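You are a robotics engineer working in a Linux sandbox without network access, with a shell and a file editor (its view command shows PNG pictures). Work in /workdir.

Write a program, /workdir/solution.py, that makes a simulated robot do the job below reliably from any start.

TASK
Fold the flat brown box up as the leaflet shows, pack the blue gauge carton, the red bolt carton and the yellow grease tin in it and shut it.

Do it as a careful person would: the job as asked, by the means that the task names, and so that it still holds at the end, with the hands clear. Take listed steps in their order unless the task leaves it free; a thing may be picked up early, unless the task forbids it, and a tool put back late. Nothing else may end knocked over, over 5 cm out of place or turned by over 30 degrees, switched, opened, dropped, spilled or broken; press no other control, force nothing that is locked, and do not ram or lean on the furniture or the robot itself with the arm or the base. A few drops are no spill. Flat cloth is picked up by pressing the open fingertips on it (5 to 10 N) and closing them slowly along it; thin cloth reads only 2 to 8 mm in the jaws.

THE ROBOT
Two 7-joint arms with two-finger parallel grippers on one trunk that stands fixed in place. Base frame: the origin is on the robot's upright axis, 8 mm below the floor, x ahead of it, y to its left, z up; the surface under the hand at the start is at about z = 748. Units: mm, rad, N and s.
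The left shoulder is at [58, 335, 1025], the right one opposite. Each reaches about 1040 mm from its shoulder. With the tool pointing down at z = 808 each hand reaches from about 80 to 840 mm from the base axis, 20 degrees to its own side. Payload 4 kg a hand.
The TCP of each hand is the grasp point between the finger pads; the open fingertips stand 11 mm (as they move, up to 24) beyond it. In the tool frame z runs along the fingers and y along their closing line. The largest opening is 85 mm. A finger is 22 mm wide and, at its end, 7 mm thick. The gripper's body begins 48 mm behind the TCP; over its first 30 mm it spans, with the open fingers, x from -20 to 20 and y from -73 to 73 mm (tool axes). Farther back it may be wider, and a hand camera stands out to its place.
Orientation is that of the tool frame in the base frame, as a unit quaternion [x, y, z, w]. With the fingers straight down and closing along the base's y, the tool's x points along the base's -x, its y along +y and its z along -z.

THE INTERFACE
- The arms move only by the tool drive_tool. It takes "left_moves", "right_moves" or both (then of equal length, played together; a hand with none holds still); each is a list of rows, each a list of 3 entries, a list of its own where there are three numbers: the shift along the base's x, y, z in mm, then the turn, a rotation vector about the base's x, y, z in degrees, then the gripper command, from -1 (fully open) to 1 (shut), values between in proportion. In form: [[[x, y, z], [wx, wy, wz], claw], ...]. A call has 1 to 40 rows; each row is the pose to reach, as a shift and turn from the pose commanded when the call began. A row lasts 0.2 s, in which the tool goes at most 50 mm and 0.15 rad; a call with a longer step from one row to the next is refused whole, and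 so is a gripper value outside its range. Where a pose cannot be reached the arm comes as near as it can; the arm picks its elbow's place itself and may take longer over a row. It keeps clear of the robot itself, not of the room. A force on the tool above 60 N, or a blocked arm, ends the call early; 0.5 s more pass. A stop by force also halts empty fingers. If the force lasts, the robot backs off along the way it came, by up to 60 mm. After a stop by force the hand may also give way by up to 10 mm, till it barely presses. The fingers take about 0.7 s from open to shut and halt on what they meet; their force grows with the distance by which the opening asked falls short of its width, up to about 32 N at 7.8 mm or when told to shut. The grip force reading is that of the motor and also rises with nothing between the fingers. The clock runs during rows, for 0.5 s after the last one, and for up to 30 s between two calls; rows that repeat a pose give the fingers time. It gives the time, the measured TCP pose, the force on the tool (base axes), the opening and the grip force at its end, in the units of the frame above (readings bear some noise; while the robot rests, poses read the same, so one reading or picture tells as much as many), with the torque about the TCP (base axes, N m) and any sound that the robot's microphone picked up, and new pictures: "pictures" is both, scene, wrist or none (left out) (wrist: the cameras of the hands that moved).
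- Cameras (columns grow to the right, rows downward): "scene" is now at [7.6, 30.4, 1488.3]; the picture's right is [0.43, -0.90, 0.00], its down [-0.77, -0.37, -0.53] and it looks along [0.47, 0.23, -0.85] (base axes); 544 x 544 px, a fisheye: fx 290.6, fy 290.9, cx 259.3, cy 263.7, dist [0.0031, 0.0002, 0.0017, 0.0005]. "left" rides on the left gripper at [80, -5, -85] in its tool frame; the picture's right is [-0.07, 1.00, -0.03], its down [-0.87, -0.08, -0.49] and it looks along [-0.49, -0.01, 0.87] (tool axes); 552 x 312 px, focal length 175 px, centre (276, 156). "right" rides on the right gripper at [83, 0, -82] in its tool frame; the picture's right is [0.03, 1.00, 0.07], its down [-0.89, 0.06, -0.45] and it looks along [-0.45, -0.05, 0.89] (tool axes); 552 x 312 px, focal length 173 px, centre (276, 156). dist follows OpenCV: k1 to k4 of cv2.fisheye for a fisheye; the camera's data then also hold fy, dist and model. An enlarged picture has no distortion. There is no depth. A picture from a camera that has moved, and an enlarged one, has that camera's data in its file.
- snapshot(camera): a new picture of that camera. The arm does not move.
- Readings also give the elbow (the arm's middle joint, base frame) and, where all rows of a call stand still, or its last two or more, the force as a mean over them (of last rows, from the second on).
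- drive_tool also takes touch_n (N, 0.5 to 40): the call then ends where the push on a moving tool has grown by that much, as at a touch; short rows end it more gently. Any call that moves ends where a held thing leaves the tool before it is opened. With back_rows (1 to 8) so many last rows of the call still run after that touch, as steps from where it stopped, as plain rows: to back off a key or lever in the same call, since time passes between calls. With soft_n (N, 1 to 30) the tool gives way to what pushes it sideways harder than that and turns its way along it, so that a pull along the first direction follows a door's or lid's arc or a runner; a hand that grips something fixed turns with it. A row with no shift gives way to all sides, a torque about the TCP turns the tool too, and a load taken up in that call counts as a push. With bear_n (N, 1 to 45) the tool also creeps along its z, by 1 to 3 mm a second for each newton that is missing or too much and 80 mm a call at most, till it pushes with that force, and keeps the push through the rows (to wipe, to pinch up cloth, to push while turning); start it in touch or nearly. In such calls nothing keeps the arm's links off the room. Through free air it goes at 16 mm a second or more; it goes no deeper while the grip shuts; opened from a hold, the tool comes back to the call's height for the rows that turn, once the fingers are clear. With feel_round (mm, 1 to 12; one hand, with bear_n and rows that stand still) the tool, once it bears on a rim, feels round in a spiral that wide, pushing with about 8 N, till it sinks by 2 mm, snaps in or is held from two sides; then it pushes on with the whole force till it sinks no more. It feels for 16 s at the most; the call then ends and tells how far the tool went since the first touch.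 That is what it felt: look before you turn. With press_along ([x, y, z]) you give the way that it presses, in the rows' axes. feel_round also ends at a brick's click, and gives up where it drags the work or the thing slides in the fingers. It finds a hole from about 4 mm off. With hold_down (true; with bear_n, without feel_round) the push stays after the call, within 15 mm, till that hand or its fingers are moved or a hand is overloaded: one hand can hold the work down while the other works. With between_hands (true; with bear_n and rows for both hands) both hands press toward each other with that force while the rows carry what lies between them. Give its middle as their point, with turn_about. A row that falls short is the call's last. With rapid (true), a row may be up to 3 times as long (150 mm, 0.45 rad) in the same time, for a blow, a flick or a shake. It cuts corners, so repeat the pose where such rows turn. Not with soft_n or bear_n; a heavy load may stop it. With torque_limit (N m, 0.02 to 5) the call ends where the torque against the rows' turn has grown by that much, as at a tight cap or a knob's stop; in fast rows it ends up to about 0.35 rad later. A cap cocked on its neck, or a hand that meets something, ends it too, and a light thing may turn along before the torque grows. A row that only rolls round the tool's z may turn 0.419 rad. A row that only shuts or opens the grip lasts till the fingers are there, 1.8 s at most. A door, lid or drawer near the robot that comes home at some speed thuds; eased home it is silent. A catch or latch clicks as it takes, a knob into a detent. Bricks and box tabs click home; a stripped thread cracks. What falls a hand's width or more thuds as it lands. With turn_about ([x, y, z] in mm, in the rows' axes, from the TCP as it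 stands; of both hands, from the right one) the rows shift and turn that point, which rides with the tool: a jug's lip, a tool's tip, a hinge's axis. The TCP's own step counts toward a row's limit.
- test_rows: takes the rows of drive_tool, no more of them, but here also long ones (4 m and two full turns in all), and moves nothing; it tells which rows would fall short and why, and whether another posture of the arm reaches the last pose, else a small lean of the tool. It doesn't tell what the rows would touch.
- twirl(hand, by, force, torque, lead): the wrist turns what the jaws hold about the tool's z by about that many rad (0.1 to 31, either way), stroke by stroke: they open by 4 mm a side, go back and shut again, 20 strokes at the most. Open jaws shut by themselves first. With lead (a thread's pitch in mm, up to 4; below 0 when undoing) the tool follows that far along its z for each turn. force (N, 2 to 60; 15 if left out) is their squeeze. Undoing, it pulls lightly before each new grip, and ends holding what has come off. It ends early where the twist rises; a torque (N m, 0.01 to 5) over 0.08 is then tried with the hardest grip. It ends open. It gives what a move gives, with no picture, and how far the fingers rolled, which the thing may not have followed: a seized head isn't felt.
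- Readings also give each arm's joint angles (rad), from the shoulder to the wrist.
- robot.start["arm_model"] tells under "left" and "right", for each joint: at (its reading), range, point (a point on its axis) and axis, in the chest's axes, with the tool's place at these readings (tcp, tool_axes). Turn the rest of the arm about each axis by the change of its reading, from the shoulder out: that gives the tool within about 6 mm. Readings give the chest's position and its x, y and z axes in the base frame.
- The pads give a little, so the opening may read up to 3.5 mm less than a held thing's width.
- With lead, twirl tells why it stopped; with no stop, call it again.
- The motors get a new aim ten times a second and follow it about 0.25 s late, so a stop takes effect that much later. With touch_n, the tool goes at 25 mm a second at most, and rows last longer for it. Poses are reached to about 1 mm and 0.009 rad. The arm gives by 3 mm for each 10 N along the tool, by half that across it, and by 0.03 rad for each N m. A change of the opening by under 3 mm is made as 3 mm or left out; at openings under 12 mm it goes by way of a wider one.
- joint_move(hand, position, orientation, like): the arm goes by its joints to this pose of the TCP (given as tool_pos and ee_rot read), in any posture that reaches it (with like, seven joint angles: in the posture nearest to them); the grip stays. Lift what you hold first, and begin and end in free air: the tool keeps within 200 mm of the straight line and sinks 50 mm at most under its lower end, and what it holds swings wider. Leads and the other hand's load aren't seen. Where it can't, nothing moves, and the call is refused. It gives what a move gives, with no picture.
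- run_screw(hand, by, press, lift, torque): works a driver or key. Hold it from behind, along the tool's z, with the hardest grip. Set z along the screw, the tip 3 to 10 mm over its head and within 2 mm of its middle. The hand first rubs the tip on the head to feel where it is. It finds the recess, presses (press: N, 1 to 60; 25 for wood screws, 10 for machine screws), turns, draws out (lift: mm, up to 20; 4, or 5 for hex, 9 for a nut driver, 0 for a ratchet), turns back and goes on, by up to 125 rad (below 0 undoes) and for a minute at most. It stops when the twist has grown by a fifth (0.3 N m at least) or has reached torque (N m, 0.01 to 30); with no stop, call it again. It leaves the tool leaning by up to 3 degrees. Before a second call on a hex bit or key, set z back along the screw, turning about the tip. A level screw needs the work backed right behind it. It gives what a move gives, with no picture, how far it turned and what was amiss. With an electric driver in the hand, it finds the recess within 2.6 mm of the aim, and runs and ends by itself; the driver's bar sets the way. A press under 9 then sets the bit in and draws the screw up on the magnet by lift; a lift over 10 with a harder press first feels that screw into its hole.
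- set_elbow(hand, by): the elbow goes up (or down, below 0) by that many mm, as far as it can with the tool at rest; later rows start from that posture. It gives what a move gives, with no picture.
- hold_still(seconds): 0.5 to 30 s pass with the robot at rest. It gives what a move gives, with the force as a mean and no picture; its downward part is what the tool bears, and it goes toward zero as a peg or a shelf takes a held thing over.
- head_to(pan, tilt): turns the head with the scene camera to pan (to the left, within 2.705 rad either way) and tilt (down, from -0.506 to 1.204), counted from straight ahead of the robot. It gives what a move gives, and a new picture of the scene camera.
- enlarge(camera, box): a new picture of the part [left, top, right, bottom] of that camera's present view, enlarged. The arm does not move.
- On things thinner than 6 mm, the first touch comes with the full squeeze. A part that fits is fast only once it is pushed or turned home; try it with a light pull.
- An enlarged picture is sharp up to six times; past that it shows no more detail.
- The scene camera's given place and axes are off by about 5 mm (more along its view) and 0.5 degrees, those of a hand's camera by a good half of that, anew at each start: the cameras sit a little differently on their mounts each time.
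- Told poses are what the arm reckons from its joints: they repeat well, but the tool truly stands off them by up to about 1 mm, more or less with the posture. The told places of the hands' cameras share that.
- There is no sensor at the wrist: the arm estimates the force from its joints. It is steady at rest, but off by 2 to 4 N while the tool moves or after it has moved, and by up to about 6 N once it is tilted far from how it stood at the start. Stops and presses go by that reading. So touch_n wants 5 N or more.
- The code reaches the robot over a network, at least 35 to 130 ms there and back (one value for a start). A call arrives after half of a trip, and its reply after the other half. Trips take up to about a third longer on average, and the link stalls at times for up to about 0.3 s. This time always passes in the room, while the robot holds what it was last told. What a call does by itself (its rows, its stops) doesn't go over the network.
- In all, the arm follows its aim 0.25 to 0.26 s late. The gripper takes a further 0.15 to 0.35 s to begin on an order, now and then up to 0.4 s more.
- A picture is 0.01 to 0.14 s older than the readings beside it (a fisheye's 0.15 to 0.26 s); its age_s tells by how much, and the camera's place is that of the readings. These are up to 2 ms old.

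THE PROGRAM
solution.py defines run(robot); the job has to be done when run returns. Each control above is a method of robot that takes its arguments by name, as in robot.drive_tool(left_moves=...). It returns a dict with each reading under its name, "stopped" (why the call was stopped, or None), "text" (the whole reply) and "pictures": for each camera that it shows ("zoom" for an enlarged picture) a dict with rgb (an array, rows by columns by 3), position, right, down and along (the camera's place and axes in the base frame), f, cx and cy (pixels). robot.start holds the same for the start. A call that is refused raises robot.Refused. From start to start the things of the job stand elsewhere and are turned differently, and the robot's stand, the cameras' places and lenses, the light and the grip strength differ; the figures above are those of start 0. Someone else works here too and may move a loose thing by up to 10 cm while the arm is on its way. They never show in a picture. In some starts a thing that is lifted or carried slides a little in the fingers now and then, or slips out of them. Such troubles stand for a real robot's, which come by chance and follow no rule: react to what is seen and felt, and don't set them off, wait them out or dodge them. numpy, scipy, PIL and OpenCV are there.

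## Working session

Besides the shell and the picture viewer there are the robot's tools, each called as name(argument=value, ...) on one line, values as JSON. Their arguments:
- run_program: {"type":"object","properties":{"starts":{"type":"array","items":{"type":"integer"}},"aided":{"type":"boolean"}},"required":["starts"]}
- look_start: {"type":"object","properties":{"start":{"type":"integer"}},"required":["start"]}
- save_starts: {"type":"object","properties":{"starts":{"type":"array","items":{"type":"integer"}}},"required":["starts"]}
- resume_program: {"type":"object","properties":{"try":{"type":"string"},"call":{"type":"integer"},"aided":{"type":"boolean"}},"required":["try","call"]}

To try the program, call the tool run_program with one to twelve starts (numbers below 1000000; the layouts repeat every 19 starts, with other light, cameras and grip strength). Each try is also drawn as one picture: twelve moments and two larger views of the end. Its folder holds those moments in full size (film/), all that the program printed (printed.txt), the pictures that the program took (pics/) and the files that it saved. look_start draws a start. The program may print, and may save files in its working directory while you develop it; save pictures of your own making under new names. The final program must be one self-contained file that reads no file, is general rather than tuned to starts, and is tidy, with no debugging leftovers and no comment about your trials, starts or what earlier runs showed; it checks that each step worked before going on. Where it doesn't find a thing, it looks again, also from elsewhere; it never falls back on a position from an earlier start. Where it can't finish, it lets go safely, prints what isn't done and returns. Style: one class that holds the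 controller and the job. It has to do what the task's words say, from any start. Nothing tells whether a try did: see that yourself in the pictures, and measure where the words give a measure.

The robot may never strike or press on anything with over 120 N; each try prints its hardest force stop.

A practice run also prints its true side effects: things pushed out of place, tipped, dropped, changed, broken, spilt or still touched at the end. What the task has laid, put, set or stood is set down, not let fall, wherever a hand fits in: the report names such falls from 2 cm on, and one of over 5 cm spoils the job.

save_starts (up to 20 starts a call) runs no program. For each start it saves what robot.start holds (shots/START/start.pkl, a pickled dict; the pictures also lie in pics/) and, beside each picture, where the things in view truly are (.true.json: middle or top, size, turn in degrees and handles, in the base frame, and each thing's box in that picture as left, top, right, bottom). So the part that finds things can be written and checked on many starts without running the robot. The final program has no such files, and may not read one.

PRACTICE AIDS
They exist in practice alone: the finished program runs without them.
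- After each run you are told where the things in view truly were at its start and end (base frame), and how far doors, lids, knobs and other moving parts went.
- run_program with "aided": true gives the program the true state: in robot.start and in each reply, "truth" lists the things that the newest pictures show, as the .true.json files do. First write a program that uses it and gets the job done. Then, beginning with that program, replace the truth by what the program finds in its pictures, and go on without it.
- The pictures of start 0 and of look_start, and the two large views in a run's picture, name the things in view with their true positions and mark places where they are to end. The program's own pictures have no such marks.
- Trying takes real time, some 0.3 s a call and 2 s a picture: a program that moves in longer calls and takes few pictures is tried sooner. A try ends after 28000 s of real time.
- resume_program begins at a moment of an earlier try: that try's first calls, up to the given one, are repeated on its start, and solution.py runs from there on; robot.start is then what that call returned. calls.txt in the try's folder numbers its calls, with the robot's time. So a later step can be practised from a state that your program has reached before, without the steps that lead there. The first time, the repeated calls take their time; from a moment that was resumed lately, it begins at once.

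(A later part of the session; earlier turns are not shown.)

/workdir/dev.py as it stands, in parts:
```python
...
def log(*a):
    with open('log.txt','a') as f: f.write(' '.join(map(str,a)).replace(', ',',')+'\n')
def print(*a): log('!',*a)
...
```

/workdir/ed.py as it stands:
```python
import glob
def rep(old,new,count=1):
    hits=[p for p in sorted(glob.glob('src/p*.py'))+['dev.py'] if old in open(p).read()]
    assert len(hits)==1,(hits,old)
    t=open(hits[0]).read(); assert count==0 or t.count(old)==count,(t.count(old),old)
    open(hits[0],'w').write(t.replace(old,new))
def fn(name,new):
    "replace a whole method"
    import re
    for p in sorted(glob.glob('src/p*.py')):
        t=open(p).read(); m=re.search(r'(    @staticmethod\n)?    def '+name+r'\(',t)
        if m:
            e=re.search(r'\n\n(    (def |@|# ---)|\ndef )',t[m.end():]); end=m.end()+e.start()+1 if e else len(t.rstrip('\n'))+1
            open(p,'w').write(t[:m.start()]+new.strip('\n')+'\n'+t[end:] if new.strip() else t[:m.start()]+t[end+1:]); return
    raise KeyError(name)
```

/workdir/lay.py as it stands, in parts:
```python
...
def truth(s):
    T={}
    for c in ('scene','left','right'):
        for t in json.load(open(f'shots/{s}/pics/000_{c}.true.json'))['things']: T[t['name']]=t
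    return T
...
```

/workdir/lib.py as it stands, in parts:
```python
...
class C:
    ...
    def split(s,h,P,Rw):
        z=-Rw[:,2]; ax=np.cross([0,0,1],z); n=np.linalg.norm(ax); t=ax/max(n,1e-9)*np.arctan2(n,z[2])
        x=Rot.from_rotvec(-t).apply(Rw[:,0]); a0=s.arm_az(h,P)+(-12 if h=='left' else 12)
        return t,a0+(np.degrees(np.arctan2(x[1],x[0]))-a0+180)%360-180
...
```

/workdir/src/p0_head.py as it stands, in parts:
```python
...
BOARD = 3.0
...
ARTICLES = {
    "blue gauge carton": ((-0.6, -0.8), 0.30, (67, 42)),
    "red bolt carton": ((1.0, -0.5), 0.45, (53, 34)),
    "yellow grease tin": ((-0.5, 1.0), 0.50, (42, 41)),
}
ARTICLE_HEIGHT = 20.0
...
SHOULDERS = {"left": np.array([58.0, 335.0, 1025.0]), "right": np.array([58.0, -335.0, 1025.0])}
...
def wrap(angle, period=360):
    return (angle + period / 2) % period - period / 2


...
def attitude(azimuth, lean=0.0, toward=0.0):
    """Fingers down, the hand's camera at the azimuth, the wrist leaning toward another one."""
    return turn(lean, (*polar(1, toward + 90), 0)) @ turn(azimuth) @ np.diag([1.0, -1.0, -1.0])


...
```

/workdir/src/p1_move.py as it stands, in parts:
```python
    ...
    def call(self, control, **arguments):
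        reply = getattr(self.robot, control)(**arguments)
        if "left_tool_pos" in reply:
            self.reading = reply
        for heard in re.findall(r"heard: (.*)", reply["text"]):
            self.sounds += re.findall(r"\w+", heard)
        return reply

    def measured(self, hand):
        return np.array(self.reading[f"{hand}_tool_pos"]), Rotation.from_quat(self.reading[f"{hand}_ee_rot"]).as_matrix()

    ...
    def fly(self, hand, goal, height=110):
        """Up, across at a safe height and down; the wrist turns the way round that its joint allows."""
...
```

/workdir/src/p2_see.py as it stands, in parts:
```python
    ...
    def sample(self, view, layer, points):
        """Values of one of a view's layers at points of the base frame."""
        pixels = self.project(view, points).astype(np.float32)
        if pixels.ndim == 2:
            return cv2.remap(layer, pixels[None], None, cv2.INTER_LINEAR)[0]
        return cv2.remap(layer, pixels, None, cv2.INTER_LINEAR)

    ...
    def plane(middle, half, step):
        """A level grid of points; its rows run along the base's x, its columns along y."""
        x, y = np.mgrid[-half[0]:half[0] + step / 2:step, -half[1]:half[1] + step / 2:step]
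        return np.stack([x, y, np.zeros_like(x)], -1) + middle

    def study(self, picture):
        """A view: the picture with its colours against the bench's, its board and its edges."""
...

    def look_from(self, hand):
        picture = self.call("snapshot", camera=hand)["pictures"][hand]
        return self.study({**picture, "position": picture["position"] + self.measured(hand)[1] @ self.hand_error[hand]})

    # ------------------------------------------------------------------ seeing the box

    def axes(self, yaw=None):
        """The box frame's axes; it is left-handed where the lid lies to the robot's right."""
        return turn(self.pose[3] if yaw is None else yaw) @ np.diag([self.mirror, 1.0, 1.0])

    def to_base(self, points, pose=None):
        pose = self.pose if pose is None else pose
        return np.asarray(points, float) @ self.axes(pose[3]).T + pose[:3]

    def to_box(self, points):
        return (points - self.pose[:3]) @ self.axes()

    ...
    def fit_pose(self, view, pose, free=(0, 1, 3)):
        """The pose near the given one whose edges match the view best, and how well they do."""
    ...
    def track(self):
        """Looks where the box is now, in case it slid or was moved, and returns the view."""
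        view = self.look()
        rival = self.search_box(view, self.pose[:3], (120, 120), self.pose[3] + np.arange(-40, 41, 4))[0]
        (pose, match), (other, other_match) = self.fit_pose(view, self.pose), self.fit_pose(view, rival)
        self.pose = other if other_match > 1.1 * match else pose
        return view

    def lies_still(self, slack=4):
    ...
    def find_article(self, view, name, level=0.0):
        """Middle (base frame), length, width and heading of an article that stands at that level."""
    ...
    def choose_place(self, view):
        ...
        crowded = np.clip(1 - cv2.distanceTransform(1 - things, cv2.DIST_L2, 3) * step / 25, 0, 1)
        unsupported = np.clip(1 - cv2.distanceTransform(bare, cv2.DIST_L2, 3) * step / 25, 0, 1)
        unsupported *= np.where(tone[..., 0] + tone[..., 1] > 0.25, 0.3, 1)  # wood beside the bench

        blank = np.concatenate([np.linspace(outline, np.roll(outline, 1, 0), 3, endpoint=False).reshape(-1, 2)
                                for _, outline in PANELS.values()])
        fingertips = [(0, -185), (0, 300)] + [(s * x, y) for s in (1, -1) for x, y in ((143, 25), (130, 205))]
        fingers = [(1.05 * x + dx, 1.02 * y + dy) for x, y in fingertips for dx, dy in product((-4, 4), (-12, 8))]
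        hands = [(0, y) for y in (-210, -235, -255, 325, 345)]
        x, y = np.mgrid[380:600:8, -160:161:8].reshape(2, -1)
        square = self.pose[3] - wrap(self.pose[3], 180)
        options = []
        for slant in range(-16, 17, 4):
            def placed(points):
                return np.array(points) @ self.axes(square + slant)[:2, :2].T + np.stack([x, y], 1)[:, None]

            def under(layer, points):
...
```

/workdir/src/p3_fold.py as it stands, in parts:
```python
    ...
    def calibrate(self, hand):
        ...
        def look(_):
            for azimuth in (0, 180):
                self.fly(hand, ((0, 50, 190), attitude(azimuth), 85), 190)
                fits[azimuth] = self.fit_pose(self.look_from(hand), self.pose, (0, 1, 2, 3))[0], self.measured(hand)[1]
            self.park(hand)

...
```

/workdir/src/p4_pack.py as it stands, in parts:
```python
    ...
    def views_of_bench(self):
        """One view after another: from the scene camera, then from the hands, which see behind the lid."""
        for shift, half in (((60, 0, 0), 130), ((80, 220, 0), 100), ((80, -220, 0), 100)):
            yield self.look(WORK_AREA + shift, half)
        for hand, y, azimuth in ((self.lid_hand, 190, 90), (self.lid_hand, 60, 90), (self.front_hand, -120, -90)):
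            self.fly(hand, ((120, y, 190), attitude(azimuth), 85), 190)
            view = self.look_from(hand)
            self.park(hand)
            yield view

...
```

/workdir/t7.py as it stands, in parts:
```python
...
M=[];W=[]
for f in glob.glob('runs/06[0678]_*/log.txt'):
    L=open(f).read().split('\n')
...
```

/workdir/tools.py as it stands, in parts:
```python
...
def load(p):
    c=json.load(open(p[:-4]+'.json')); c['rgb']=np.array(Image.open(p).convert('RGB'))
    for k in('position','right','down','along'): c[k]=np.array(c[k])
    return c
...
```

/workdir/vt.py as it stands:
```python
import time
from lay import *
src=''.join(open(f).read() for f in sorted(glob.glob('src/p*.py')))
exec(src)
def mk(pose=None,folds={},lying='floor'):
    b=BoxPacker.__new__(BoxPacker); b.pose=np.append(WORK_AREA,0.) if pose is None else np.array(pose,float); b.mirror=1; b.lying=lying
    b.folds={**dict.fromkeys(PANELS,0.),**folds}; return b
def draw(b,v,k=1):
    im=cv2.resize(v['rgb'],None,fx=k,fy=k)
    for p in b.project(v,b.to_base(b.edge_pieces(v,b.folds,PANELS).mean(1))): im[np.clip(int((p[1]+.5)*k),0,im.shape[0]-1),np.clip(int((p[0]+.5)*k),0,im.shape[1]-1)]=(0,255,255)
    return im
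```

```bash
cd /workdir && cat lay.py; cat > e1.py <<'EOF'
from ed import *
fn('look_from','''
    def look_from(self, hand):
        picture = self.call("snapshot", camera=hand)["pictures"][hand]
        return self.study({**picture, "position": picture["position"] + self.measured(hand)[1] @ self.hand_error[hand]})

    def look_down(self, hand, place, azimuth):
        """A view from a hand high over a place of the box frame, or as near to it as the arm gets."""
        arm = np.subtract(place, self.to_box(SHOULDERS[hand])[:2])
        place = place - arm * max(0, 1 - 650 / np.linalg.norm(arm))
        self.fly(hand, ((*place, 190), attitude(azimuth), 85), 190)
        return self.look_from(hand)
''')
rep('''                self.fly(hand, ((0, 50, 190), attitude(azimuth), 85), 190)
                fits[azimuth] = self.fit_pose(self.look_from(hand), self.pose, (0, 1, 2, 3))[0], self.measured(hand)[1]
''','''                view = self.look_down(hand, (0, 50), azimuth)
                fits[azimuth] = self.fit_pose(view, self.pose, (0, 1, 2, 3))[0], self.measured(hand)[1]
''')
rep('''            self.fly(hand, ((120, y, 190), attitude(azimuth), 85), 190)
            view = self.look_from(hand)
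''','''            view = self.look_down(hand, (120, y), azimuth)
''')
rep('''        self.pose = other if other_match > 1.1 * match else pose
        return view
''','''        if max(match, other_match) > 0.16:  # else an arm hides it
            self.pose = other if other_match > 1.1 * match else pose
        return view
''')
rep('''hands = [(0, y) for y in (-210, -235, -255, 325, 345)]''','''hands = [(0, y) for y in (-210, -235, -255, 325, 345)] + [(50, -210), (50, -235)]''')
EOF
python3 t5.py 066 067 068 > before.txt; python3 e1.py; python3 t5.py 066 067 068 > after.txt; diff before.txt after.txt; grep -B3 -A8 "feel_bench" runs/068_start51/log.txt | head -40
```

```text
from tools import *
def truth(s):
    T={}
    for c in ('scene','left','right'):
        for t in json.load(open(f'shots/{s}/pics/000_{c}.true.json'))['things']: T[t['name']]=t
    return T
half=[(0,-170),(76,-170),(82,-120),(84,-127),(116,-127),(126,-108),(128,-68),(128,68),(126,103),(116,122),(84,122),(77,125),(89,130),(99,140),(115,167),(115,229),(77,244),(72,252),(60,289),(0,289)]
OUT=np.array(half+[(-x,y) for x,y in half[::-1]],float)
if __name__=='__main__':
  W=Image.new('RGB',(1750,1040))
  for s in range(19):
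    T=truth(s); b=T['flat brown box']; c=load(f'shots/{s}/pics/000_scene.png'); k=3.2
    v,u=np.mgrid[0:260,0:350]; P=np.stack([1000-v*k,620-u*k,np.full(u.shape,b['centre'][2])],-1)
    m=proj(c,P).astype(np.float32); im=cv2.remap(c['rgb'],m[...,0],m[...,1],cv2.INTER_LINEAR)
    a=np.radians(b['yaw']); Q=OUT@np.array([[np.cos(a),np.sin(a)],[-np.sin(a),np.cos(a)]])+b['centre'][:2]
    cv2.polylines(im,[np.int32(np.stack([(620-Q[:,1])/k,(1000-Q[:,0])/k],-1))],True,(0,255,255),1)
    for n,col in(('blue gauge carton',(0,0,255)),('red bolt carton',(255,0,0)),('yellow grease tin',(255,255,0))):
        if n in T: p=T[n]['centre']; cv2.circle(im,(int((620-p[1])/k),int((1000-p[0])/k)),9,col,1)
    cv2.putText(im,str(s),(3,15),0,.5,(255,255,0),1); W.paste(Image.fromarray(im),(s%5*350,s//5*260))
  W.save('pics/all.png')
5c5
< 4 [508, -48, 348] 
---
> 4 [556, -40, 368] was [508.0,-48.0,730.1,348.0]
12,13c12,13
< 10 [492, 24, 0] 
< 10 [492, 16, 0] 
---
> 10 [492, 32, 0] was [492.0,24.0,734.6,0.0]
> 10 [492, 32, 0] was [492.0,16.0,730.8,-0.0]
18,22c18,22
< 13 [548, 16, -12] 
< 14 [532, 16, -4] 
< 14 [516, 8, -4]  blank:r19
< 15 [444, -8, 360] 
< 15 [436, 8, 360] 
---
> 13 [548, 32, -16] was [548.0,16.0,751.7,-12.0]
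> 14 [524, 16, -12] was [532.0,16.0,748.0,-4.0]
> 14 [476, -16, -12] was [516.0,8.0,748.7,-4.0]
> 15 [436, 16, 360] was [444.0,-8.0,753.2,360.0]
> 15 [420, 40, 360] was [436.0,8.0,757.7,360.0]
  fit [631.9,45.3,751.7,2.7] 0.4
* goal [548.0,16.0,751.7,-12.0] from [631.9,45.3,751.7,2.7]
  6 fly r [-0.2,-0.1,35.4] F [0,0,0] [2,1,0] w 0.0    [31,64,-4,40,3,74,-32]
  7 feel_bench r [0.2,-0.2,-5.8] F [-1,-1,1] [2,1,0] w 0.0   STOP 
! TXT 8 fly right hand out of reach,approached as far as the arm can: row 8 (row 8: joint 4 at its end (1 is at the shoulder); short by 29.0 mm and 0.0 rad)
  8 fly r [-6.1,24.4,199.8] F [0,-1,0] [2,1,0] w 85.3    [35,69,50,2,-49,108,-31]
! TXT 9 fly right hand out of reach,approached as far as the arm can: row 1 (row 1: joint 4 at its end (1 is at the shoulder); short by 6.0 mm and 0.0 rad)
  9 fly r [-6.0,27.5,197.4] F [0,-1,0] [2,1,0] w 85.3    [35,70,50,1,-49,108,-32]
  fit [638.7,47.1,743.3,2.8] 0.36
  fit [638.7,47.1,743.3,2.8] 0.36
* 10 track [4.7,-0.9,-0.2] 0.8
! measure the blank: the right hand did not get to its place
```

```bash
cd /workdir && cat > e2.py <<'EOF'
from ed import *
rep(''' + [(50, -210), (50, -235)]''',''' + [(50, -225)]''')
EOF
python3 e2.py; python3 t5.py 066 067 068 > after.txt; diff before.txt after.txt | grep '^>'; cat after.txt | tr '\n' ';'; grep -h "^\* goal" runs/067_start31/log.txt runs/068_start48/log.txt; python3 - <<'EOF'
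from lay import *
for s in (31,48):
    T=truth(s)
    for n,t in T.items():
        if 'tray' in n: print(s,n,t['centre'],t['size'],t.get('yaw'))
EOF
```

```text
> 4 [556, -40, 368] was [508.0,-48.0,730.1,348.0]
> 13 [548, 32, -16] was [548.0,16.0,751.7,-12.0]
> 14 [524, 16, -12] was [532.0,16.0,748.0,-4.0]
> 14 [476, -24, -12] was [516.0,8.0,748.7,-4.0] blank:r21
> 15 [444, 8, 360] was [444.0,-8.0,753.2,360.0]
> 15 [428, 32, 360] was [436.0,8.0,757.7,360.0]
0 [492, -48, 0] ;1 [420, 72, 356]  blank:b15;2 [476, -24, 8] was [484.0,-24.0,744.3,8.0];3 [484, -8, 0] ;4 [556, -40, 368] was [508.0,-48.0,730.1,348.0];5 [436, 0, 4] ;6 [484, -16, -4] ;7 [436, -64, 0] ;8 [588, 32, 4] ;8 [572, 24, -4]  wing:r21;9 [468, -112, 16]  wing:y16;10 [492, 24, 0] ;10 [492, 16, 0] ;11 [404, -24, 4] was [420.0,-24.0,743.5,4.0] wing:b12;11 [404, -24, 4]  wing:b12;11 [420, -16, 8] ;12 [516, 0, -4]  blank:b1;13 [548, 32, -16] was [548.0,16.0,751.7,-12.0];14 [524, 16, -12] was [532.0,16.0,748.0,-4.0];14 [476, -24, -12] was [516.0,8.0,748.7,-4.0] blank:r21;15 [444, 8, 360] was [444.0,-8.0,753.2,360.0];15 [428, 32, 360] was [436.0,8.0,757.7,360.0];16 [492, 40, 356] ;16 [500, 16, 356]  blank:y13;17 [484, -56, 0] ;18 [476, 0, 180] ;* goal [516.0,0.0,755.4,-4.0] from [568.7,44.6,755.4,9.8]
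* goal [492.0,16.0,730.8,-0.0] from [490.1,-31.9,730.8,20.2]
31 red tray [637.0, -333.0, 765.0] [135.0, 135.0, 31.0] -114.0
```

```bash
cd /workdir && cat > t8.py <<'EOF'
# offline check of find_article on all pictures of the packing phase, for variants of threshold and gap
from vt import *
import re,sys,pickle,os
from multiprocessing import Pool
def one(d):
    if not os.path.exists(d+'/state_pack.txt'): return []
    st=pickle.loads(bytes.fromhex(open(d+'/state_pack.txt').read())); b=mk(); b.__dict__.update(st)
    L=open(d+'/log.txt').read(); out=[]
    for m in re.finditer(r'^\* (\d+) blue (.*)$',L,re.M):
        f=glob.glob(d+f'/pics/{int(m[1]):03d}_*.png')
        if not f: continue
        v=b.study(load(f[0])); r=[]
        for t in (0.30,0.24,0.20,0.16):
            w,_,sz=ARTICLES['blue gauge carton']; ARTICLES['blue gauge carton']=(w,t,sz)
            a=b.find_article(v,'blue gauge carton'); r.append(a and [*a['middle'][:2],a['length'],a['width'],a['heading']])
        out.append((f[0][5:],m[2],r))
    return out
if __name__=='__main__':
    R=sum(Pool(6).map(one,sorted(glob.glob('runs/06[0678]_*'))),[])
    pickle.dump(R,open('t8.pkl','wb'))
    for kind in('zoom','hand'):
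        S=[x for x in R if ('zoom' in x[0])==(kind=='zoom')]
        print(kind,len(S),'none:',[sum(x[2][i] is None for x in S) for i in range(4)])
        for i in (1,2,3):
            D=np.array([np.subtract(x[2][i],x[2][0]) for x in S if x[2][0] and x[2][i]]); D[:,4]=wrap(D[:,4],180)
            print(i,'mean',D.mean(0).round(1),'maxabs',np.abs(D).max(0).round(1))
        for x in S:
            if any(r is None for r in x[2]) and not all(r is None for r in x[2]): print(x[0],[r and np.round(r[2:4]).tolist() for r in x[2]])
EOF
python3 t8.py
```

```text
zoom 3 none: [2, 2, 2, 1]
1 mean [ 0.3  0.6  1.5  1.9 -0.4] maxabs [0.3 0.6 1.5 1.9 0.4]
2 mean [ 0.4  0.7  1.9  3.4 -0.7] maxabs [0.4 0.7 1.9 3.4 0.7]
3 mean [ 0.2 -0.   3.6  5.1 -0.1] maxabs [0.2 0.  3.6 5.1 0.1]
068_start54/pics/252_zoom.png [None, None, None, [58.0, 39.0]]
hand 1 none: [1, 0, 0, 0]Traceback (most recent call last):
  File "/workdir/t8.py", line 25, in <module>
    D=np.array([np.subtract(x[2][i],x[2][0]) for x in S if x[2][0] and x[2][i]]); D[:,4]=wrap(D[:,4],180)
                                                                                              ~^^^^^
IndexError: too many indices for array: array is 1-dimensional, but 2 were indexed
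```

```bash
cd /workdir && python3 - <<'EOF'
from ed import *
rep(''' + [(50, -225)]''','')
t=open('t8.py').read()
t=t.replace('''    for m in re.finditer(r'^\\* (\\d+) blue (.*)$',L,re.M):
        f=glob.glob(d+f'/pics/{int(m[1]):03d}_*.png')
        if not f: continue
''','''    n0=int(re.search(r'# pack call (\\d+)',L)[1])
    for f in [[p] for p in sorted(glob.glob(d+'/pics/*.png')) if int(os.path.basename(p)[:3])>n0]:
        m=[0,0,0]
''')
open('t8.py','w').write(t)
EOF
python3 t8.py; grep -n "blue" runs/068_start54/log.txt | head; sed -n 245,256p runs/068_start54/calls.txt | cut -c1-120
```

```text
zoom 538 none: [136, 118, 107, 95]
1 mean [-0.1  0.   0.7  1.   0. ] maxabs [3.1 0.9 4.5 6.3 3.4]
2 mean [-0.2  0.   1.2  1.8 -0.1] maxabs [3.3 1.2 4.4 7.7 3.7]
3 mean [-0.3  0.   1.7  2.6 -0.2] maxabs [ 3.5  3.4  9.6  8.1 21.4]
066_start8/pics/351_zoom.png [None, None, [66.0, 33.0], [67.0, 33.0]]
066_start8/pics/352_zoom.png [None, None, None, [65.0, 33.0]]
066_start8/pics/353_zoom.png [None, None, None, [66.0, 33.0]]
066_start8/pics/354_zoom.png [None, None, None, [66.0, 33.0]]
066_start8/pics/386_zoom.png [None, None, [66.0, 34.0], [67.0, 35.0]]
066_start8/pics/387_zoom.png [None, None, [65.0, 34.0], [65.0, 34.0]]
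066_start8/pics/394_zoom.png [None, [65.0, 34.0], [66.0, 34.0], [67.0, 35.0]]
066_start8/pics/395_zoom.png [None, None, None, [65.0, 34.0]]
066_start8/pics/397_zoom.png [None, [66.0, 34.0], [66.0, 34.0], [67.0, 34.0]]
066_start8/pics/403_zoom.png [None, None, None, [65.0, 34.0]]
066_start8/pics/405_zoom.png [None, [66.0, 34.0], [66.0, 34.0], [67.0, 34.0]]
066_start8/pics/413_zoom.png [None, None, [66.0, 34.0], [67.0, 34.0]]
066_start8/pics/414_zoom.png [None, None, [65.0, 34.0], [65.0, 34.0]]
066_start8/pics/422_zoom.png [None, [65.0, 34.0], [65.0, 34.0], [65.0, 34.0]]
066_start8/pics/424_zoom.png [None, [66.0, 34.0], [66.0, 34.0], [67.0, 34.0]]
066_start8/pics/436_zoom.png [None, [66.0, 34.0], [66.0, 34.0], [67.0, 35.0]]
066_start8/pics/437_zoom.png [None, None, None, [65.0, 34.0]]
066_start8/pics/439_zoom.png [None, [66.0, 34.0], [66.0, 34.0], [67.0, 34.0]]
066_start8/pics/444_zoom.png [[65.0, 33.0], None, [66.0, 34.0], [66.0, 34.0]]
066_start8/pics/445_zoom.png [None, None, [65.0, 34.0], [65.0, 34.0]]
066_start8/pics/447_zoom.png [None, [66.0, 34.0], [66.0, 34.0], [67.0, 34.0]]
066_start8/pics/452_zoom.png [None, [66.0, 34.0], [66.0, 34.0], [67.0, 35.0]]
066_start8/pics/453_zoom.png [None, None, [65.0, 34.0], [65.0, 34.0]]
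066_start8/pics/463_zoom.png [None, None, [65.0, 34.0], [65.0, 34.0]]
066_start8/pics/465_zoom.png [None, [65.0, 34.0], [66.0, 34.0], [66.0, 34.0]]
067_start27/pics/354_zoom.png [None, [65.0, 33.0], [66.0, 33.0], [67.0, 34.0]]
067_start27/pics/355_zoom.png [None, [66.0, 33.0], [66.0, 34.0], [66.0, 35.0]]
067_start27/pics/356_zoom.png [None, [66.0, 33.0], [66.0, 34.0], [66.0, 35.0]]
067_start37/pics/318_zoom.png [None, [66.0, 33.0], [67.0, 33.0], [67.0, 35.0]]
067_start37/pics/347_zoom.png [None, [67.0, 33.0], [68.0, 33.0], [68.0, 35.0]]
067_start37/pics/348_zoom.png [None, [67.0, 34.0], [67.0, 35.0], [67.0, 35.0]]
067_start37/pics/387_zoom.png [None, [67.0, 33.0], [68.0, 33.0], [68.0, 35.0]]
067_start37/pics/390_zoom.png [None, [67.0, 33.0], [68.0, 33.0], [68.0, 35.0]]
068_start38/pics/316_zoom.png [None, [82.0, 33.0], [84.0, 34.0], [85.0, 34.0]]
068_start43/pics/282_zoom.png [None, None, None, [53.0, 42.0]]
068_start43/pics/283_zoom.png [None, None, [52.0, 41.0], [53.0, 42.0]]
068_start43/pics/284_zoom.png [None, None, [53.0, 41.0], [53.0, 42.0]]
068_start52/pics/270_zoom.png [None, None, None, [67.0, 33.0]]
068_start52/pics/290_zoom.png [None, None, None, [63.0, 33.0]]
068_start53/pics/312_zoom.png [None, None, None, [54.0, 52.0]]
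068_start54/pics/252_zoom.png [None, None, None, [58.0, 39.0]]
068_start54/pics/271_zoom.png [None, None, None, [58.0, 39.0]]
hand 155 none: [93, 89, 87, 87]
1 mean [ 0.  -0.5  1.8  1.  -0.1] maxabs [ 5.4  8.  15.5 12.9  3.1]
2 mean [ 0.  -0.8  2.6  1.8 -0.2] maxabs [ 5.3  8.8 18.  13.6  2.3]
3 mean [ 0.1 -0.8  3.2  2.5 -0.2] maxabs [ 5.3  9.2 19.4 14.   3.2]
060_start4/pics/374_left.png [None, [68.0, 50.0], [69.0, 50.0], [70.0, 51.0]]
060_start7/pics/336_right.png [None, [55.0, 41.0], [56.0, 41.0], [59.0, 41.0]]
066_start16/pics/315_right.png [None, None, [59.0, 48.0], [60.0, 48.0]]
068_start42/pics/359_left.png [None, None, [58.0, 46.0], [59.0, 46.0]]
068_start54/pics/283_right.png [None, [72.0, 47.0], [72.0, 48.0], [73.0, 48.0]]
068_start54/pics/289_right.png [None, [72.0, 47.0], [72.0, 48.0], [73.0, 49.0]]
294:* 237 blue [-7.4,-2.4] [-2.1,-4.9] -0.4
297:* grip blue gauge carton ('right',[6.7,85.6,17.0,42.1])
300:* 240 blue None
301:! pack the blue gauge carton: the blue gauge carton is not where it was
306:* 243 blue [-7.4,-2.5] [-2.1,-4.9] -0.4
309:* grip blue gauge carton ('right',[7.7,85.6,17.0,42.1])
312:* 246 blue None
313:! pack the blue gauge carton: the blue gauge carton is not where it was
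318:* 249 blue [-7.4,-2.5] [-2.1,-4.9] -0.4
321:* grip blue gauge carton ('right',[9.7,355.6,10.0,69.9])
245 692.7 s drive_tool
246 692.8 s snapshot
247 699.8 s drive_tool
248 699.9 s enlarge
249 700.1 s enlarge
250 704.1 s drive_tool
251 705.8 s drive_tool
252 705.9 s snapshot
253 707.3 s drive_tool
254 709.8 s drive_tool
255 711.8 s drive_tool
256 714.0 s drive_tool
```

```bash
cd /workdir && cat > t9.py <<'EOF'
import pickle,re,glob,os,numpy as np
R={x[0]:x[2] for x in pickle.load(open('t8.pkl','rb'))}
E=[]
for d in sorted(glob.glob('runs/06[678]_*')):
    calls=[int(l.split()[0]) for l in open(d+'/calls.txt') if 'snapshot' in l]
    pics=[p for p in sorted(glob.glob(d+'/pics/*.png')) if re.search(r'(left|right)\.png',p) and '000_' not in p]
    M=dict(zip(calls,pics))
    for m in re.finditer(r'^\* (\d+) blue (\[.*?\]) (\[.*?\]) (\S+)$',open(d+'/log.txt').read(),re.M):
        p=M.get(int(m[1]))
        if not p: continue
        r=R[p[5:]]; e0=np.array(eval(m[2])+eval(m[3])+[float(m[4])])
        if not r[0]: print('skip',p); continue
        e=[e0+np.subtract(x,r[0]) for x in r]; E.append(e)
        if np.abs(e[0]).max()>3.5 or np.abs(e[2]-e[0]).max()>3: print(p[5:],*[np.round(x,1).tolist() for x in e[:3]])
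E=np.array(E); print(len(E)); print(E.mean(0).round(1)); print(E.std(0).round(1)); print(np.abs(E).max(0).round(1))
EOF
python3 t9.py
```

```text
067_start36/pics/292_right.png [0.9, 1.8, -3.6, -1.9, 0.2] [0.9, 1.8, -3.0, -1.4, 0.2] [0.8, 1.8, -2.4, -0.8, -0.4]
067_start37/pics/287_right.png [-2.0, 1.8, -3.9, -1.7, -0.3] [-1.9, 1.5, -2.6, -1.2, 0.1] [-1.8, 1.5, -2.3, -0.8, 0.0]
068_start44/pics/287_right.png [0.8, 2.0, -3.8, -2.0, -0.4] [0.9, 2.0, -3.0, -1.7, 0.0] [0.9, 2.1, -2.9, -1.0, 0.5]
068_start48/pics/287_right.png [0.2, 0.8, -3.9, -1.3, 0.4] [0.2, 0.8, -3.4, -0.5, -0.1] [0.2, 0.8, -2.8, -0.1, -0.1]
068_start54/pics/296_right.png [-0.5, -2.6, -1.9, -5.2, -0.5] [-0.5, -2.6, -1.2, -4.4, -0.5] [-0.6, -2.5, -0.8, -4.0, -0.8]
29
[[ 0.7  0.1 -2.6 -1.5 -0.1]
 [ 0.7  0.1 -1.9 -0.9 -0.2]
 [ 0.7  0.1 -1.5 -0.4 -0.1]
 [ 0.7  0.1 -1.   0.1 -0.1]]
[[1.  1.3 0.8 1.  0.7]
 [1.  1.2 0.8 1.  0.6]
 [1.  1.2 0.8 0.9 0.6]
 [1.  1.2 0.8 0.9 0.4]]
[[2.6 2.6 3.9 5.2 2.7]
 [2.6 2.6 3.4 4.4 2.7]
 [2.6 2.5 2.9 4.  2.5]
 [2.6 2.5 2.4 3.4 0.8]]
```

```bash
cd /workdir && python3 - <<'EOF'
from ed import *
rep('((-0.6, -0.8), 0.30, (67, 42))','((-0.6, -0.8), 0.21, (68, 42))')
EOF
python3 t5.py 066 067 068 > after.txt; diff before.txt after.txt | grep '^>'; grep -h "is not where it was\|does not stay\|came down on\|closed on nothing\|slipped" runs/06[0678]_*/log.txt | sort | uniq -c
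cat > t10.py <<'EOF'
# colour margins of the articles in hand views: low percentile of the response inside the mask hull, and high percentile outside
from vt import *
import re,pickle,os
from multiprocessing import Pool
def one(d):
    if not os.path.exists(d+'/state_pack.txt'): return []
    st=pickle.loads(bytes.fromhex(open(d+'/state_pack.txt').read())); b=mk(); b.__dict__.update(st)
    calls=[int(l.split()[0]) for l in open(d+'/calls.txt') if 'snapshot' in l]
    pics=[p for p in sorted(glob.glob(d+'/pics/*.png')) if re.search(r'(left|right)\.png',p) and '000_' not in p]
    M=dict(zip(calls,pics)); out=[]
    for m in re.finditer(r'^\* (\d+) (blue|red|yellow) ',open(d+'/log.txt').read(),re.M):
        p=M.get(int(m[1]))
        if not p: continue
        n=[k for k in ARTICLES if k.startswith(m[2])][0]; w,t,sz=ARTICLES[n]; v=b.study(load(p)); ok=[]
        a0=b.find_article(v,n)
        for k in np.arange(0.3,2.51,0.1):
            ARTICLES[n]=(w,t*k,sz); a=b.find_article(v,n)
            if a and a0 and np.linalg.norm(a['middle']-a0['middle'])<2.5: ok.append(k)
        ARTICLES[n]=(w,t,sz); out.append((m[2],min(ok,default=9),max(ok,default=0)))
    return out
if __name__=='__main__':
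    R=sum(Pool(6).map(one,sorted(glob.glob('runs/06[0678]_*'))),[])
    for c in('blue','red','yellow'):
        print(c,'low',np.sort([r[1] for r in R if r[0]==c])[::-1][:6].round(1),'high',np.sort([r[2] for r in R if r[0]==c])[:8].round(1))
EOF
python3 t10.py
```

```text
> 5 [444, -8, 8] was [436.0,0.0,739.8,4.0]
> 11 [420, -24, 8] was [420.0,-24.0,743.5,4.0] wing:b18 blank:y20
> 11 [428, -16, 8] was [404.0,-24.0,743.5,4.0] blank:y15 blank:b18 wing:b20
> 11 [412, -24, 8] was [420.0,-16.0,747.2,8.0]
> 12 [540, 32, 4] was [516.0,0.0,755.4,-4.0] blank:b10 front:b15
      2 ! pack the blue gauge carton: the blue gauge carton is not where it was
      2 ! pack the yellow grease tin: it slipped out of the fingers
      7 ! pack the yellow grease tin: the yellow grease tin is not where it was
blue low [0.3 0.3 0.3 0.3 0.3 0.3] high [1.2 1.2 2.  2.  2.1 2.1 2.2 2.2]
red low [0.4 0.3 0.3 0.3 0.3 0.3] high [1.2 1.5 1.7 1.7 1.7 1.7 1.7 1.7]
yellow low [9.  9.  0.8 0.6 0.5 0.3] high [0.  0.  1.  1.  1.  1.1 1.1 1.3]
```

```bash
cd /workdir && cat > t11.py <<'EOF'
from vt import *
import re,pickle,os
from multiprocessing import Pool
KS=(0.2,0.25,0.3,0.35,0.4,0.45,0.5,0.6)
def one(d):
    if not os.path.exists(d+'/state_pack.txt'): return []
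    st=pickle.loads(bytes.fromhex(open(d+'/state_pack.txt').read())); b=mk(); b.__dict__.update(st)
    calls=[int(l.split()[0]) for l in open(d+'/calls.txt') if 'snapshot' in l]
    pics=[p for p in sorted(glob.glob(d+'/pics/*.png')) if re.search(r'(left|right)\.png',p) and '000_' not in p]
    M=dict(zip(calls,pics)); out=[]
    for m in re.finditer(r'^\* (\d+) (yellow) (.*)',open(d+'/log.txt').read(),re.M):
        p=M.get(int(m[1]))
        if not p: continue
        n=[k for k in ARTICLES if k.startswith(m[2])][0]; w,t,sz=ARTICLES[n]; v=b.study(load(p)); r=[]
        for k in KS:
            ARTICLES[n]=(w,k,sz); a=b.find_article(v,n); r.append(a and np.array([*a['middle'][:2],a['width']]))
        ARTICLES[n]=(w,t,sz); out.append((p,m[3],r,v['rgb'][90:270,186:366],(v['tone'][...,:2]@np.float32(w))[90:270,186:366]))
    return out
if __name__=='__main__':
    R=sum(Pool(6).map(one,sorted(glob.glob('runs/0[56][06789]_*'))),[]); ims=[]
    print(len(R),[sum(x[2][i] is None for x in R) for i in range(len(KS))])
    for p,l,r,rgb,c in R:
        ok=[x for x in r if x is not None]; med=np.median(ok,0) if ok else 0
        if any(x is None or np.abs(x-med).max()>2.5 for x in r[:7]):
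            print(p[5:],l[:30],*['-' if x is None else np.round(x-med).astype(int).tolist() for x in r])
            ims.append(np.vstack([rgb,np.uint8(np.clip(c*255,0,255))[...,None].repeat(3,2)]))
    Image.fromarray(np.hstack(ims[:8])).save('v.png')
EOF
python3 t11.py
```

```text
44 [0, 0, 0, 0, 0, 0, 2, 6]
066_start14/pics/354_left.png [-1.3,-1.0] [-4.8,-4.8]  [1, 0, 3] [1, 0, 2] [0, 0, 1] [0, 0, 0] [0, 0, 0] [0, -1, -1] [-1, 0, -3] [-2, 0, -4]
066_start8/pics/392_right.png None [0, 0, 2] [0, 0, 1] [0, 0, 0] [0, 0, -1] [-1, 1, 0] [-3, 1, -1] - -
066_start8/pics/419_right.png None [0, 0, 2] [0, 0, 0] [0, 0, 0] [0, 0, 0] [0, 0, -1] [-4, 1, -1] - -
067_start20/pics/385_left.png [1.3,-4.6] [-0.3,-0.3]  [0, 1, 1] [0, 1, 1] [0, 0, 0] [0, 0, 0] [0, -1, -1] [-1, -2, -1] [-1, -3, -1] -
068_start52/pics/367_left.png [-0.1,-0.5] [-1.2,-1.2]  [1, 0, 2] [0, 0, 2] [0, 0, 1] [1, 0, 1] [0, -1, -1] [0, 0, -2] [-1, 0, -3] [-2, 0, -5]
```

View /workdir/v.png

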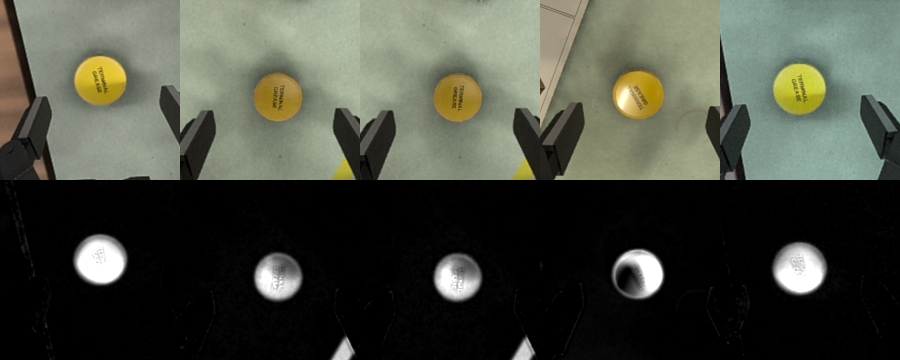

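```bash
cd /workdir && cat > t12.py <<'EOF'
from vt import *
import re,pickle,os
from multiprocessing import Pool
KS={'yellow':(0.5,0.4,0.35,0.3,0.25),'red':(0.45,0.4,0.35,0.3,0.25),'blue':(0.3,0.25,0.21,0.18,0.15)}
def one(d):
    if not os.path.exists(d+'/state_pack.txt'): return [],[]
    st=pickle.loads(bytes.fromhex(open(d+'/state_pack.txt').read())); b=mk(); b.__dict__.update(st)
    calls=[int(l.split()[0]) for l in open(d+'/calls.txt') if 'snapshot' in l or 'enlarge' in l]
    pics=[p for p in sorted(glob.glob(d+'/pics/*.png')) if re.search(r'(left|right|zoom)\.png',p) and '000_' not in p]
    M=dict(zip(calls,pics)); out=[]; L=open(d+'/log.txt').read()
    def view(p):
        c=load(p)
        if 'zoom' in p:
            R,s=b.scene_error; c={**c,**{k:R@c[k] for k in('position','right','down','along')}}; c['position']=c['position']+s
        return b.study(c)
    for m in re.finditer(r'^\* (\d+) (yellow|red|blue) (.*)',L,re.M):
        p=M[int(m[1])]
        n=[k for k in ARTICLES if k.startswith(m[2])][0]; w,t,sz=ARTICLES[n]; v=view(p); r=[]
        for k in KS[m[2]]:
            ARTICLES[n]=(w,k,sz); a=b.find_article(v,n); r.append(a and np.array([*a['middle'][:2],a['length'],a['width']]))
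        ARTICLES[n]=(w,t,sz); e=re.match(r'(\[.*?\]) (\[.*?\])',m[3])
        out.append((p,m[2],e and np.array(eval(e[1])+eval(e[2])),r))
    n0=int(re.search(r'# pack call (\d+)',L)[1]); v=view(M[min(c for c in calls if c>n0)])
    floor=b.plane((0,5,BOARD+ARTICLE_HEIGHT),(70,60),2); T=b.sample(v,v['tone'],b.to_base(floor))[...,:2]
    return out,[[np.percentile(T@w,98) for w,_,_ in ARTICLES.values()]]
if __name__=='__main__':
    A=Pool(6).map(one,sorted(glob.glob('runs/06[78]_*'))); R=sum([a[0] for a in A],[]); print('empty tray p98',np.max(sum([a[1] for a in A],[]),0))
    for c in KS:
        for z in (True,False):
            S=[x for x in R if x[1]==c and ('zoom' in x[0])==z]
            print(c,'zoom' if z else 'hand',len(S),'none',[sum(x[3][i] is None for x in S) for i in range(5)])
            for i in range(5):
                E=np.array([x[2]+x[3][i]-x[3][0] for x in S if x[2] is not None and x[3][i] is not None and x[3][0] is not None])
                print('  ',KS[c][i],E.mean(0).round(1),E.std(0).round(1),np.abs(E).max(0).round(1),np.percentile([x[3][i][2:] for x in S if x[3][i] is not None],[0,50,100],axis=0).round().T.tolist())
EOF
python3 t12.py
```

```text
multiprocessing.pool.RemoteTraceback: 
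"""
Traceback (most recent call last):
  File "/workdir/t12.py", line 17, in one
    p=M[int(m[1])]
      ~^^^^^^^^^^^
KeyError: 242
"""

The above exception was the direct cause of the following exception:

Traceback (most recent call last):
  File "/workdir/t12.py", line 27, in <module>
    A=Pool(6).map(one,sorted(glob.glob('runs/06[78]_*'))); R=sum([a[0] for a in A],[]); print('empty tray p98',np.max(sum([a[1] for a in A],[]),0))
KeyError: 242
```

```bash
cd /workdir && sed -i 's/p=M\[int(m\[1\])\]/p=M[max(c for c in calls if c<=int(m[1]))]/' t12.py && python3 t12.py
```

```text
empty tray p98 [-0.20858219  0.23011304  0.24126219]
yellow zoom 71 none [12, 12, 12, 12, 12]
   0.5 [-5.5 -1.4 -1.7 -1.7] [1.6 2.1 1.3 1.3] [8.1 8.3 5.1 5.1] [[41.0, 45.0, 49.0], [41.0, 45.0, 49.0]]
   0.4 [-5.2 -1.5  0.   0. ] [1.4 2.  1.1 1.1] [7.3 7.5 2.8 2.8] [[43.0, 46.0, 50.0], [43.0, 46.0, 50.0]]
   0.35 [-5.  -1.4  0.9  0.9] [1.7 1.9 1.1 1.1] [7.5 7.6 3.5 3.5] [[43.0, 47.0, 50.0], [43.0, 47.0, 50.0]]
   0.3 [-5.  -1.5  2.   2. ] [1.3 1.9 0.9 0.9] [7.2 7.5 3.6 3.6] [[46.0, 48.0, 52.0], [46.0, 48.0, 52.0]]
   0.25 [-5.2 -1.5  2.7  2.7] [1.6 2.  1.1 1.1] [7.9 7.8 5.2 5.2] [[45.0, 49.0, 54.0], [45.0, 49.0, 54.0]]
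yellow hand 27 none [3, 3, 3, 1, 0]
   0.5 [ 0.8 -0.  -0.9 -0.9] [1.  1.7 1.  1. ] [2.7 4.6 2.8 2.8] [[41.0, 46.0, 51.0], [41.0, 46.0, 51.0]]
   0.4 [ 1.  -0.1  0.   0. ] [0.9 1.5 0.9 0.9] [2.1 3.3 2.5 2.5] [[41.0, 47.0, 52.0], [41.0, 47.0, 52.0]]
   0.35 [ 1.1 -0.2  0.6  0.6] [0.9 1.4 0.8 0.8] [2.3 3.2 2.5 2.5] [[41.0, 47.0, 53.0], [41.0, 47.0, 53.0]]
   0.3 [ 1.  -0.2  1.2  1.2] [1.  1.2 0.6 0.6] [2.4 2.7 2.4 2.4] [[44.0, 48.0, 53.0], [44.0, 48.0, 53.0]]
   0.25 [ 0.9 -0.3  1.6  1.6] [1.  1.1 0.6 0.6] [2.4 2.4 2.9 2.9] [[44.0, 48.0, 54.0], [44.0, 48.0, 54.0]]
red zoom 51 none [11, 9, 12, 12, 12]
   0.45 [ -9.4 -20.3  -3.3  -4.1] [ 29.  119.    1.9   1.7] [190.4 763.    8.7   7.4] [[47.0, 52.0, 58.0], [27.0, 33.0, 37.0]]
   0.4 [-4.8 -1.3 -2.5 -3.4] [1.1 2.4 1.6 1.6] [7.6 5.  7.6 7.3] [[48.0, 53.0, 62.0], [27.0, 34.0, 39.0]]
   0.35 [-4.9 -1.3 -1.8 -2.3] [1.  2.3 1.7 1.5] [7.7 5.1 7.1 4.6] [[49.0, 54.0, 60.0], [30.0, 35.0, 39.0]]
   0.3 [-4.9 -1.3 -0.9 -1.4] [0.9 2.3 1.3 1.5] [7.5 5.  5.4 4.4] [[51.0, 55.0, 60.0], [30.0, 36.0, 40.0]]
   0.25 [ -1.2 -11.2   0.2  -0.6] [23.1 61.7  1.2  2. ] [141.2 391.3   3.2  10. ] [[52.0, 56.0, 62.0], [29.0, 37.0, 41.0]]
red hand 25 none [0, 0, 0, 0, 0]
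   0.45 [ 0.6  0.  -3.  -2.1] [1.2 2.4 1.  1.5] [3.6 5.3 5.  5.7] [[50.0, 55.0, 58.0], [33.0, 36.0, 39.0]]
   0.4 [ 0.5  0.1 -2.6 -1.6] [1.1 2.4 1.1 1.2] [3.8 5.4 4.7 4.2] [[50.0, 55.0, 59.0], [33.0, 36.0, 39.0]]
   0.35 [ 0.6  0.  -2.  -1.1] [1.2 2.3 1.  1. ] [3.5 5.  3.9 3.3] [[51.0, 56.0, 59.0], [34.0, 37.0, 40.0]]
   0.3 [ 0.5  0.  -1.6 -0.5] [1.1 2.3 1.1 0.8] [3.4 5.4 3.8 2.2] [[51.0, 56.0, 60.0], [34.0, 37.0, 40.0]]
   0.25 [ 0.5  0.  -0.9  0.1] [1.1 2.3 1.1 0.6] [3.3 5.1 2.9 1.4] [[51.0, 57.0, 60.0], [34.0, 38.0, 41.0]]
blue zoom 29 none [3, 3, 3, 3, 2]
   0.3 [-4.8 -1.3 -2.4 -3.3] [1.6 2.2 1.2 1.6] [7.4 5.6 4.8 7.4] [[63.0, 65.0, 72.0], [37.0, 42.0, 44.0]]
   0.25 [-4.8 -1.3 -1.4 -1.9] [1.4 2.2 1.1 1.2] [7.6 5.6 3.8 3.8] [[64.0, 66.0, 74.0], [41.0, 43.0, 45.0]]
   0.21 [-4.8 -1.2 -0.5 -0.9] [1.4 2.1 1.  1.2] [7.3 4.8 2.7 2.6] [[66.0, 67.0, 74.0], [41.0, 44.0, 47.0]]
   0.18 [-4.9 -1.2  0.3 -0.1] [1.4 2.1 1.  1.2] [7.2 4.7 2.2 2.2] [[66.0, 68.0, 75.0], [42.0, 44.0, 49.0]]
   0.15 [-4.8 -1.2  1.   1.1] [1.4 2.1 1.  1.1] [7.2 4.6 2.4 3.3] [[53.0, 68.0, 76.0], [42.0, 46.0, 50.0]]
blue hand 25 none [2, 0, 0, 0, 0]
   0.3 [ 0.7  0.3 -2.5 -2.1] [1.  1.4 1.  1.6] [2.6 3.6 3.9 5.6] [[63.0, 68.0, 75.0], [38.0, 44.0, 48.0]]
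   0.25 [ 0.6  0.4 -1.9 -1.5] [1.  1.4 0.9 1.4] [2.5 3.7 3.6 5.1] [[64.0, 68.0, 76.0], [39.0, 44.0, 49.0]]
   0.21 [ 0.6  0.3 -1.4 -0.8] [1.  1.4 1.  1.1] [2.6 3.6 3.  4. ] [[65.0, 69.0, 76.0], [41.0, 45.0, 49.0]]
   0.18 [ 0.6  0.3 -1.  -0.4] [1.  1.4 1.1 1. ] [2.6 3.5 2.5 3.7] [[65.0, 69.0, 76.0], [42.0, 45.0, 49.0]]
   0.15 [ 0.6  0.3 -0.4  0. ] [1.  1.4 1.4 0.9] [2.5 3.6 4.  3.2] [[65.0, 70.0, 77.0], [42.0, 45.0, 50.0]]
```

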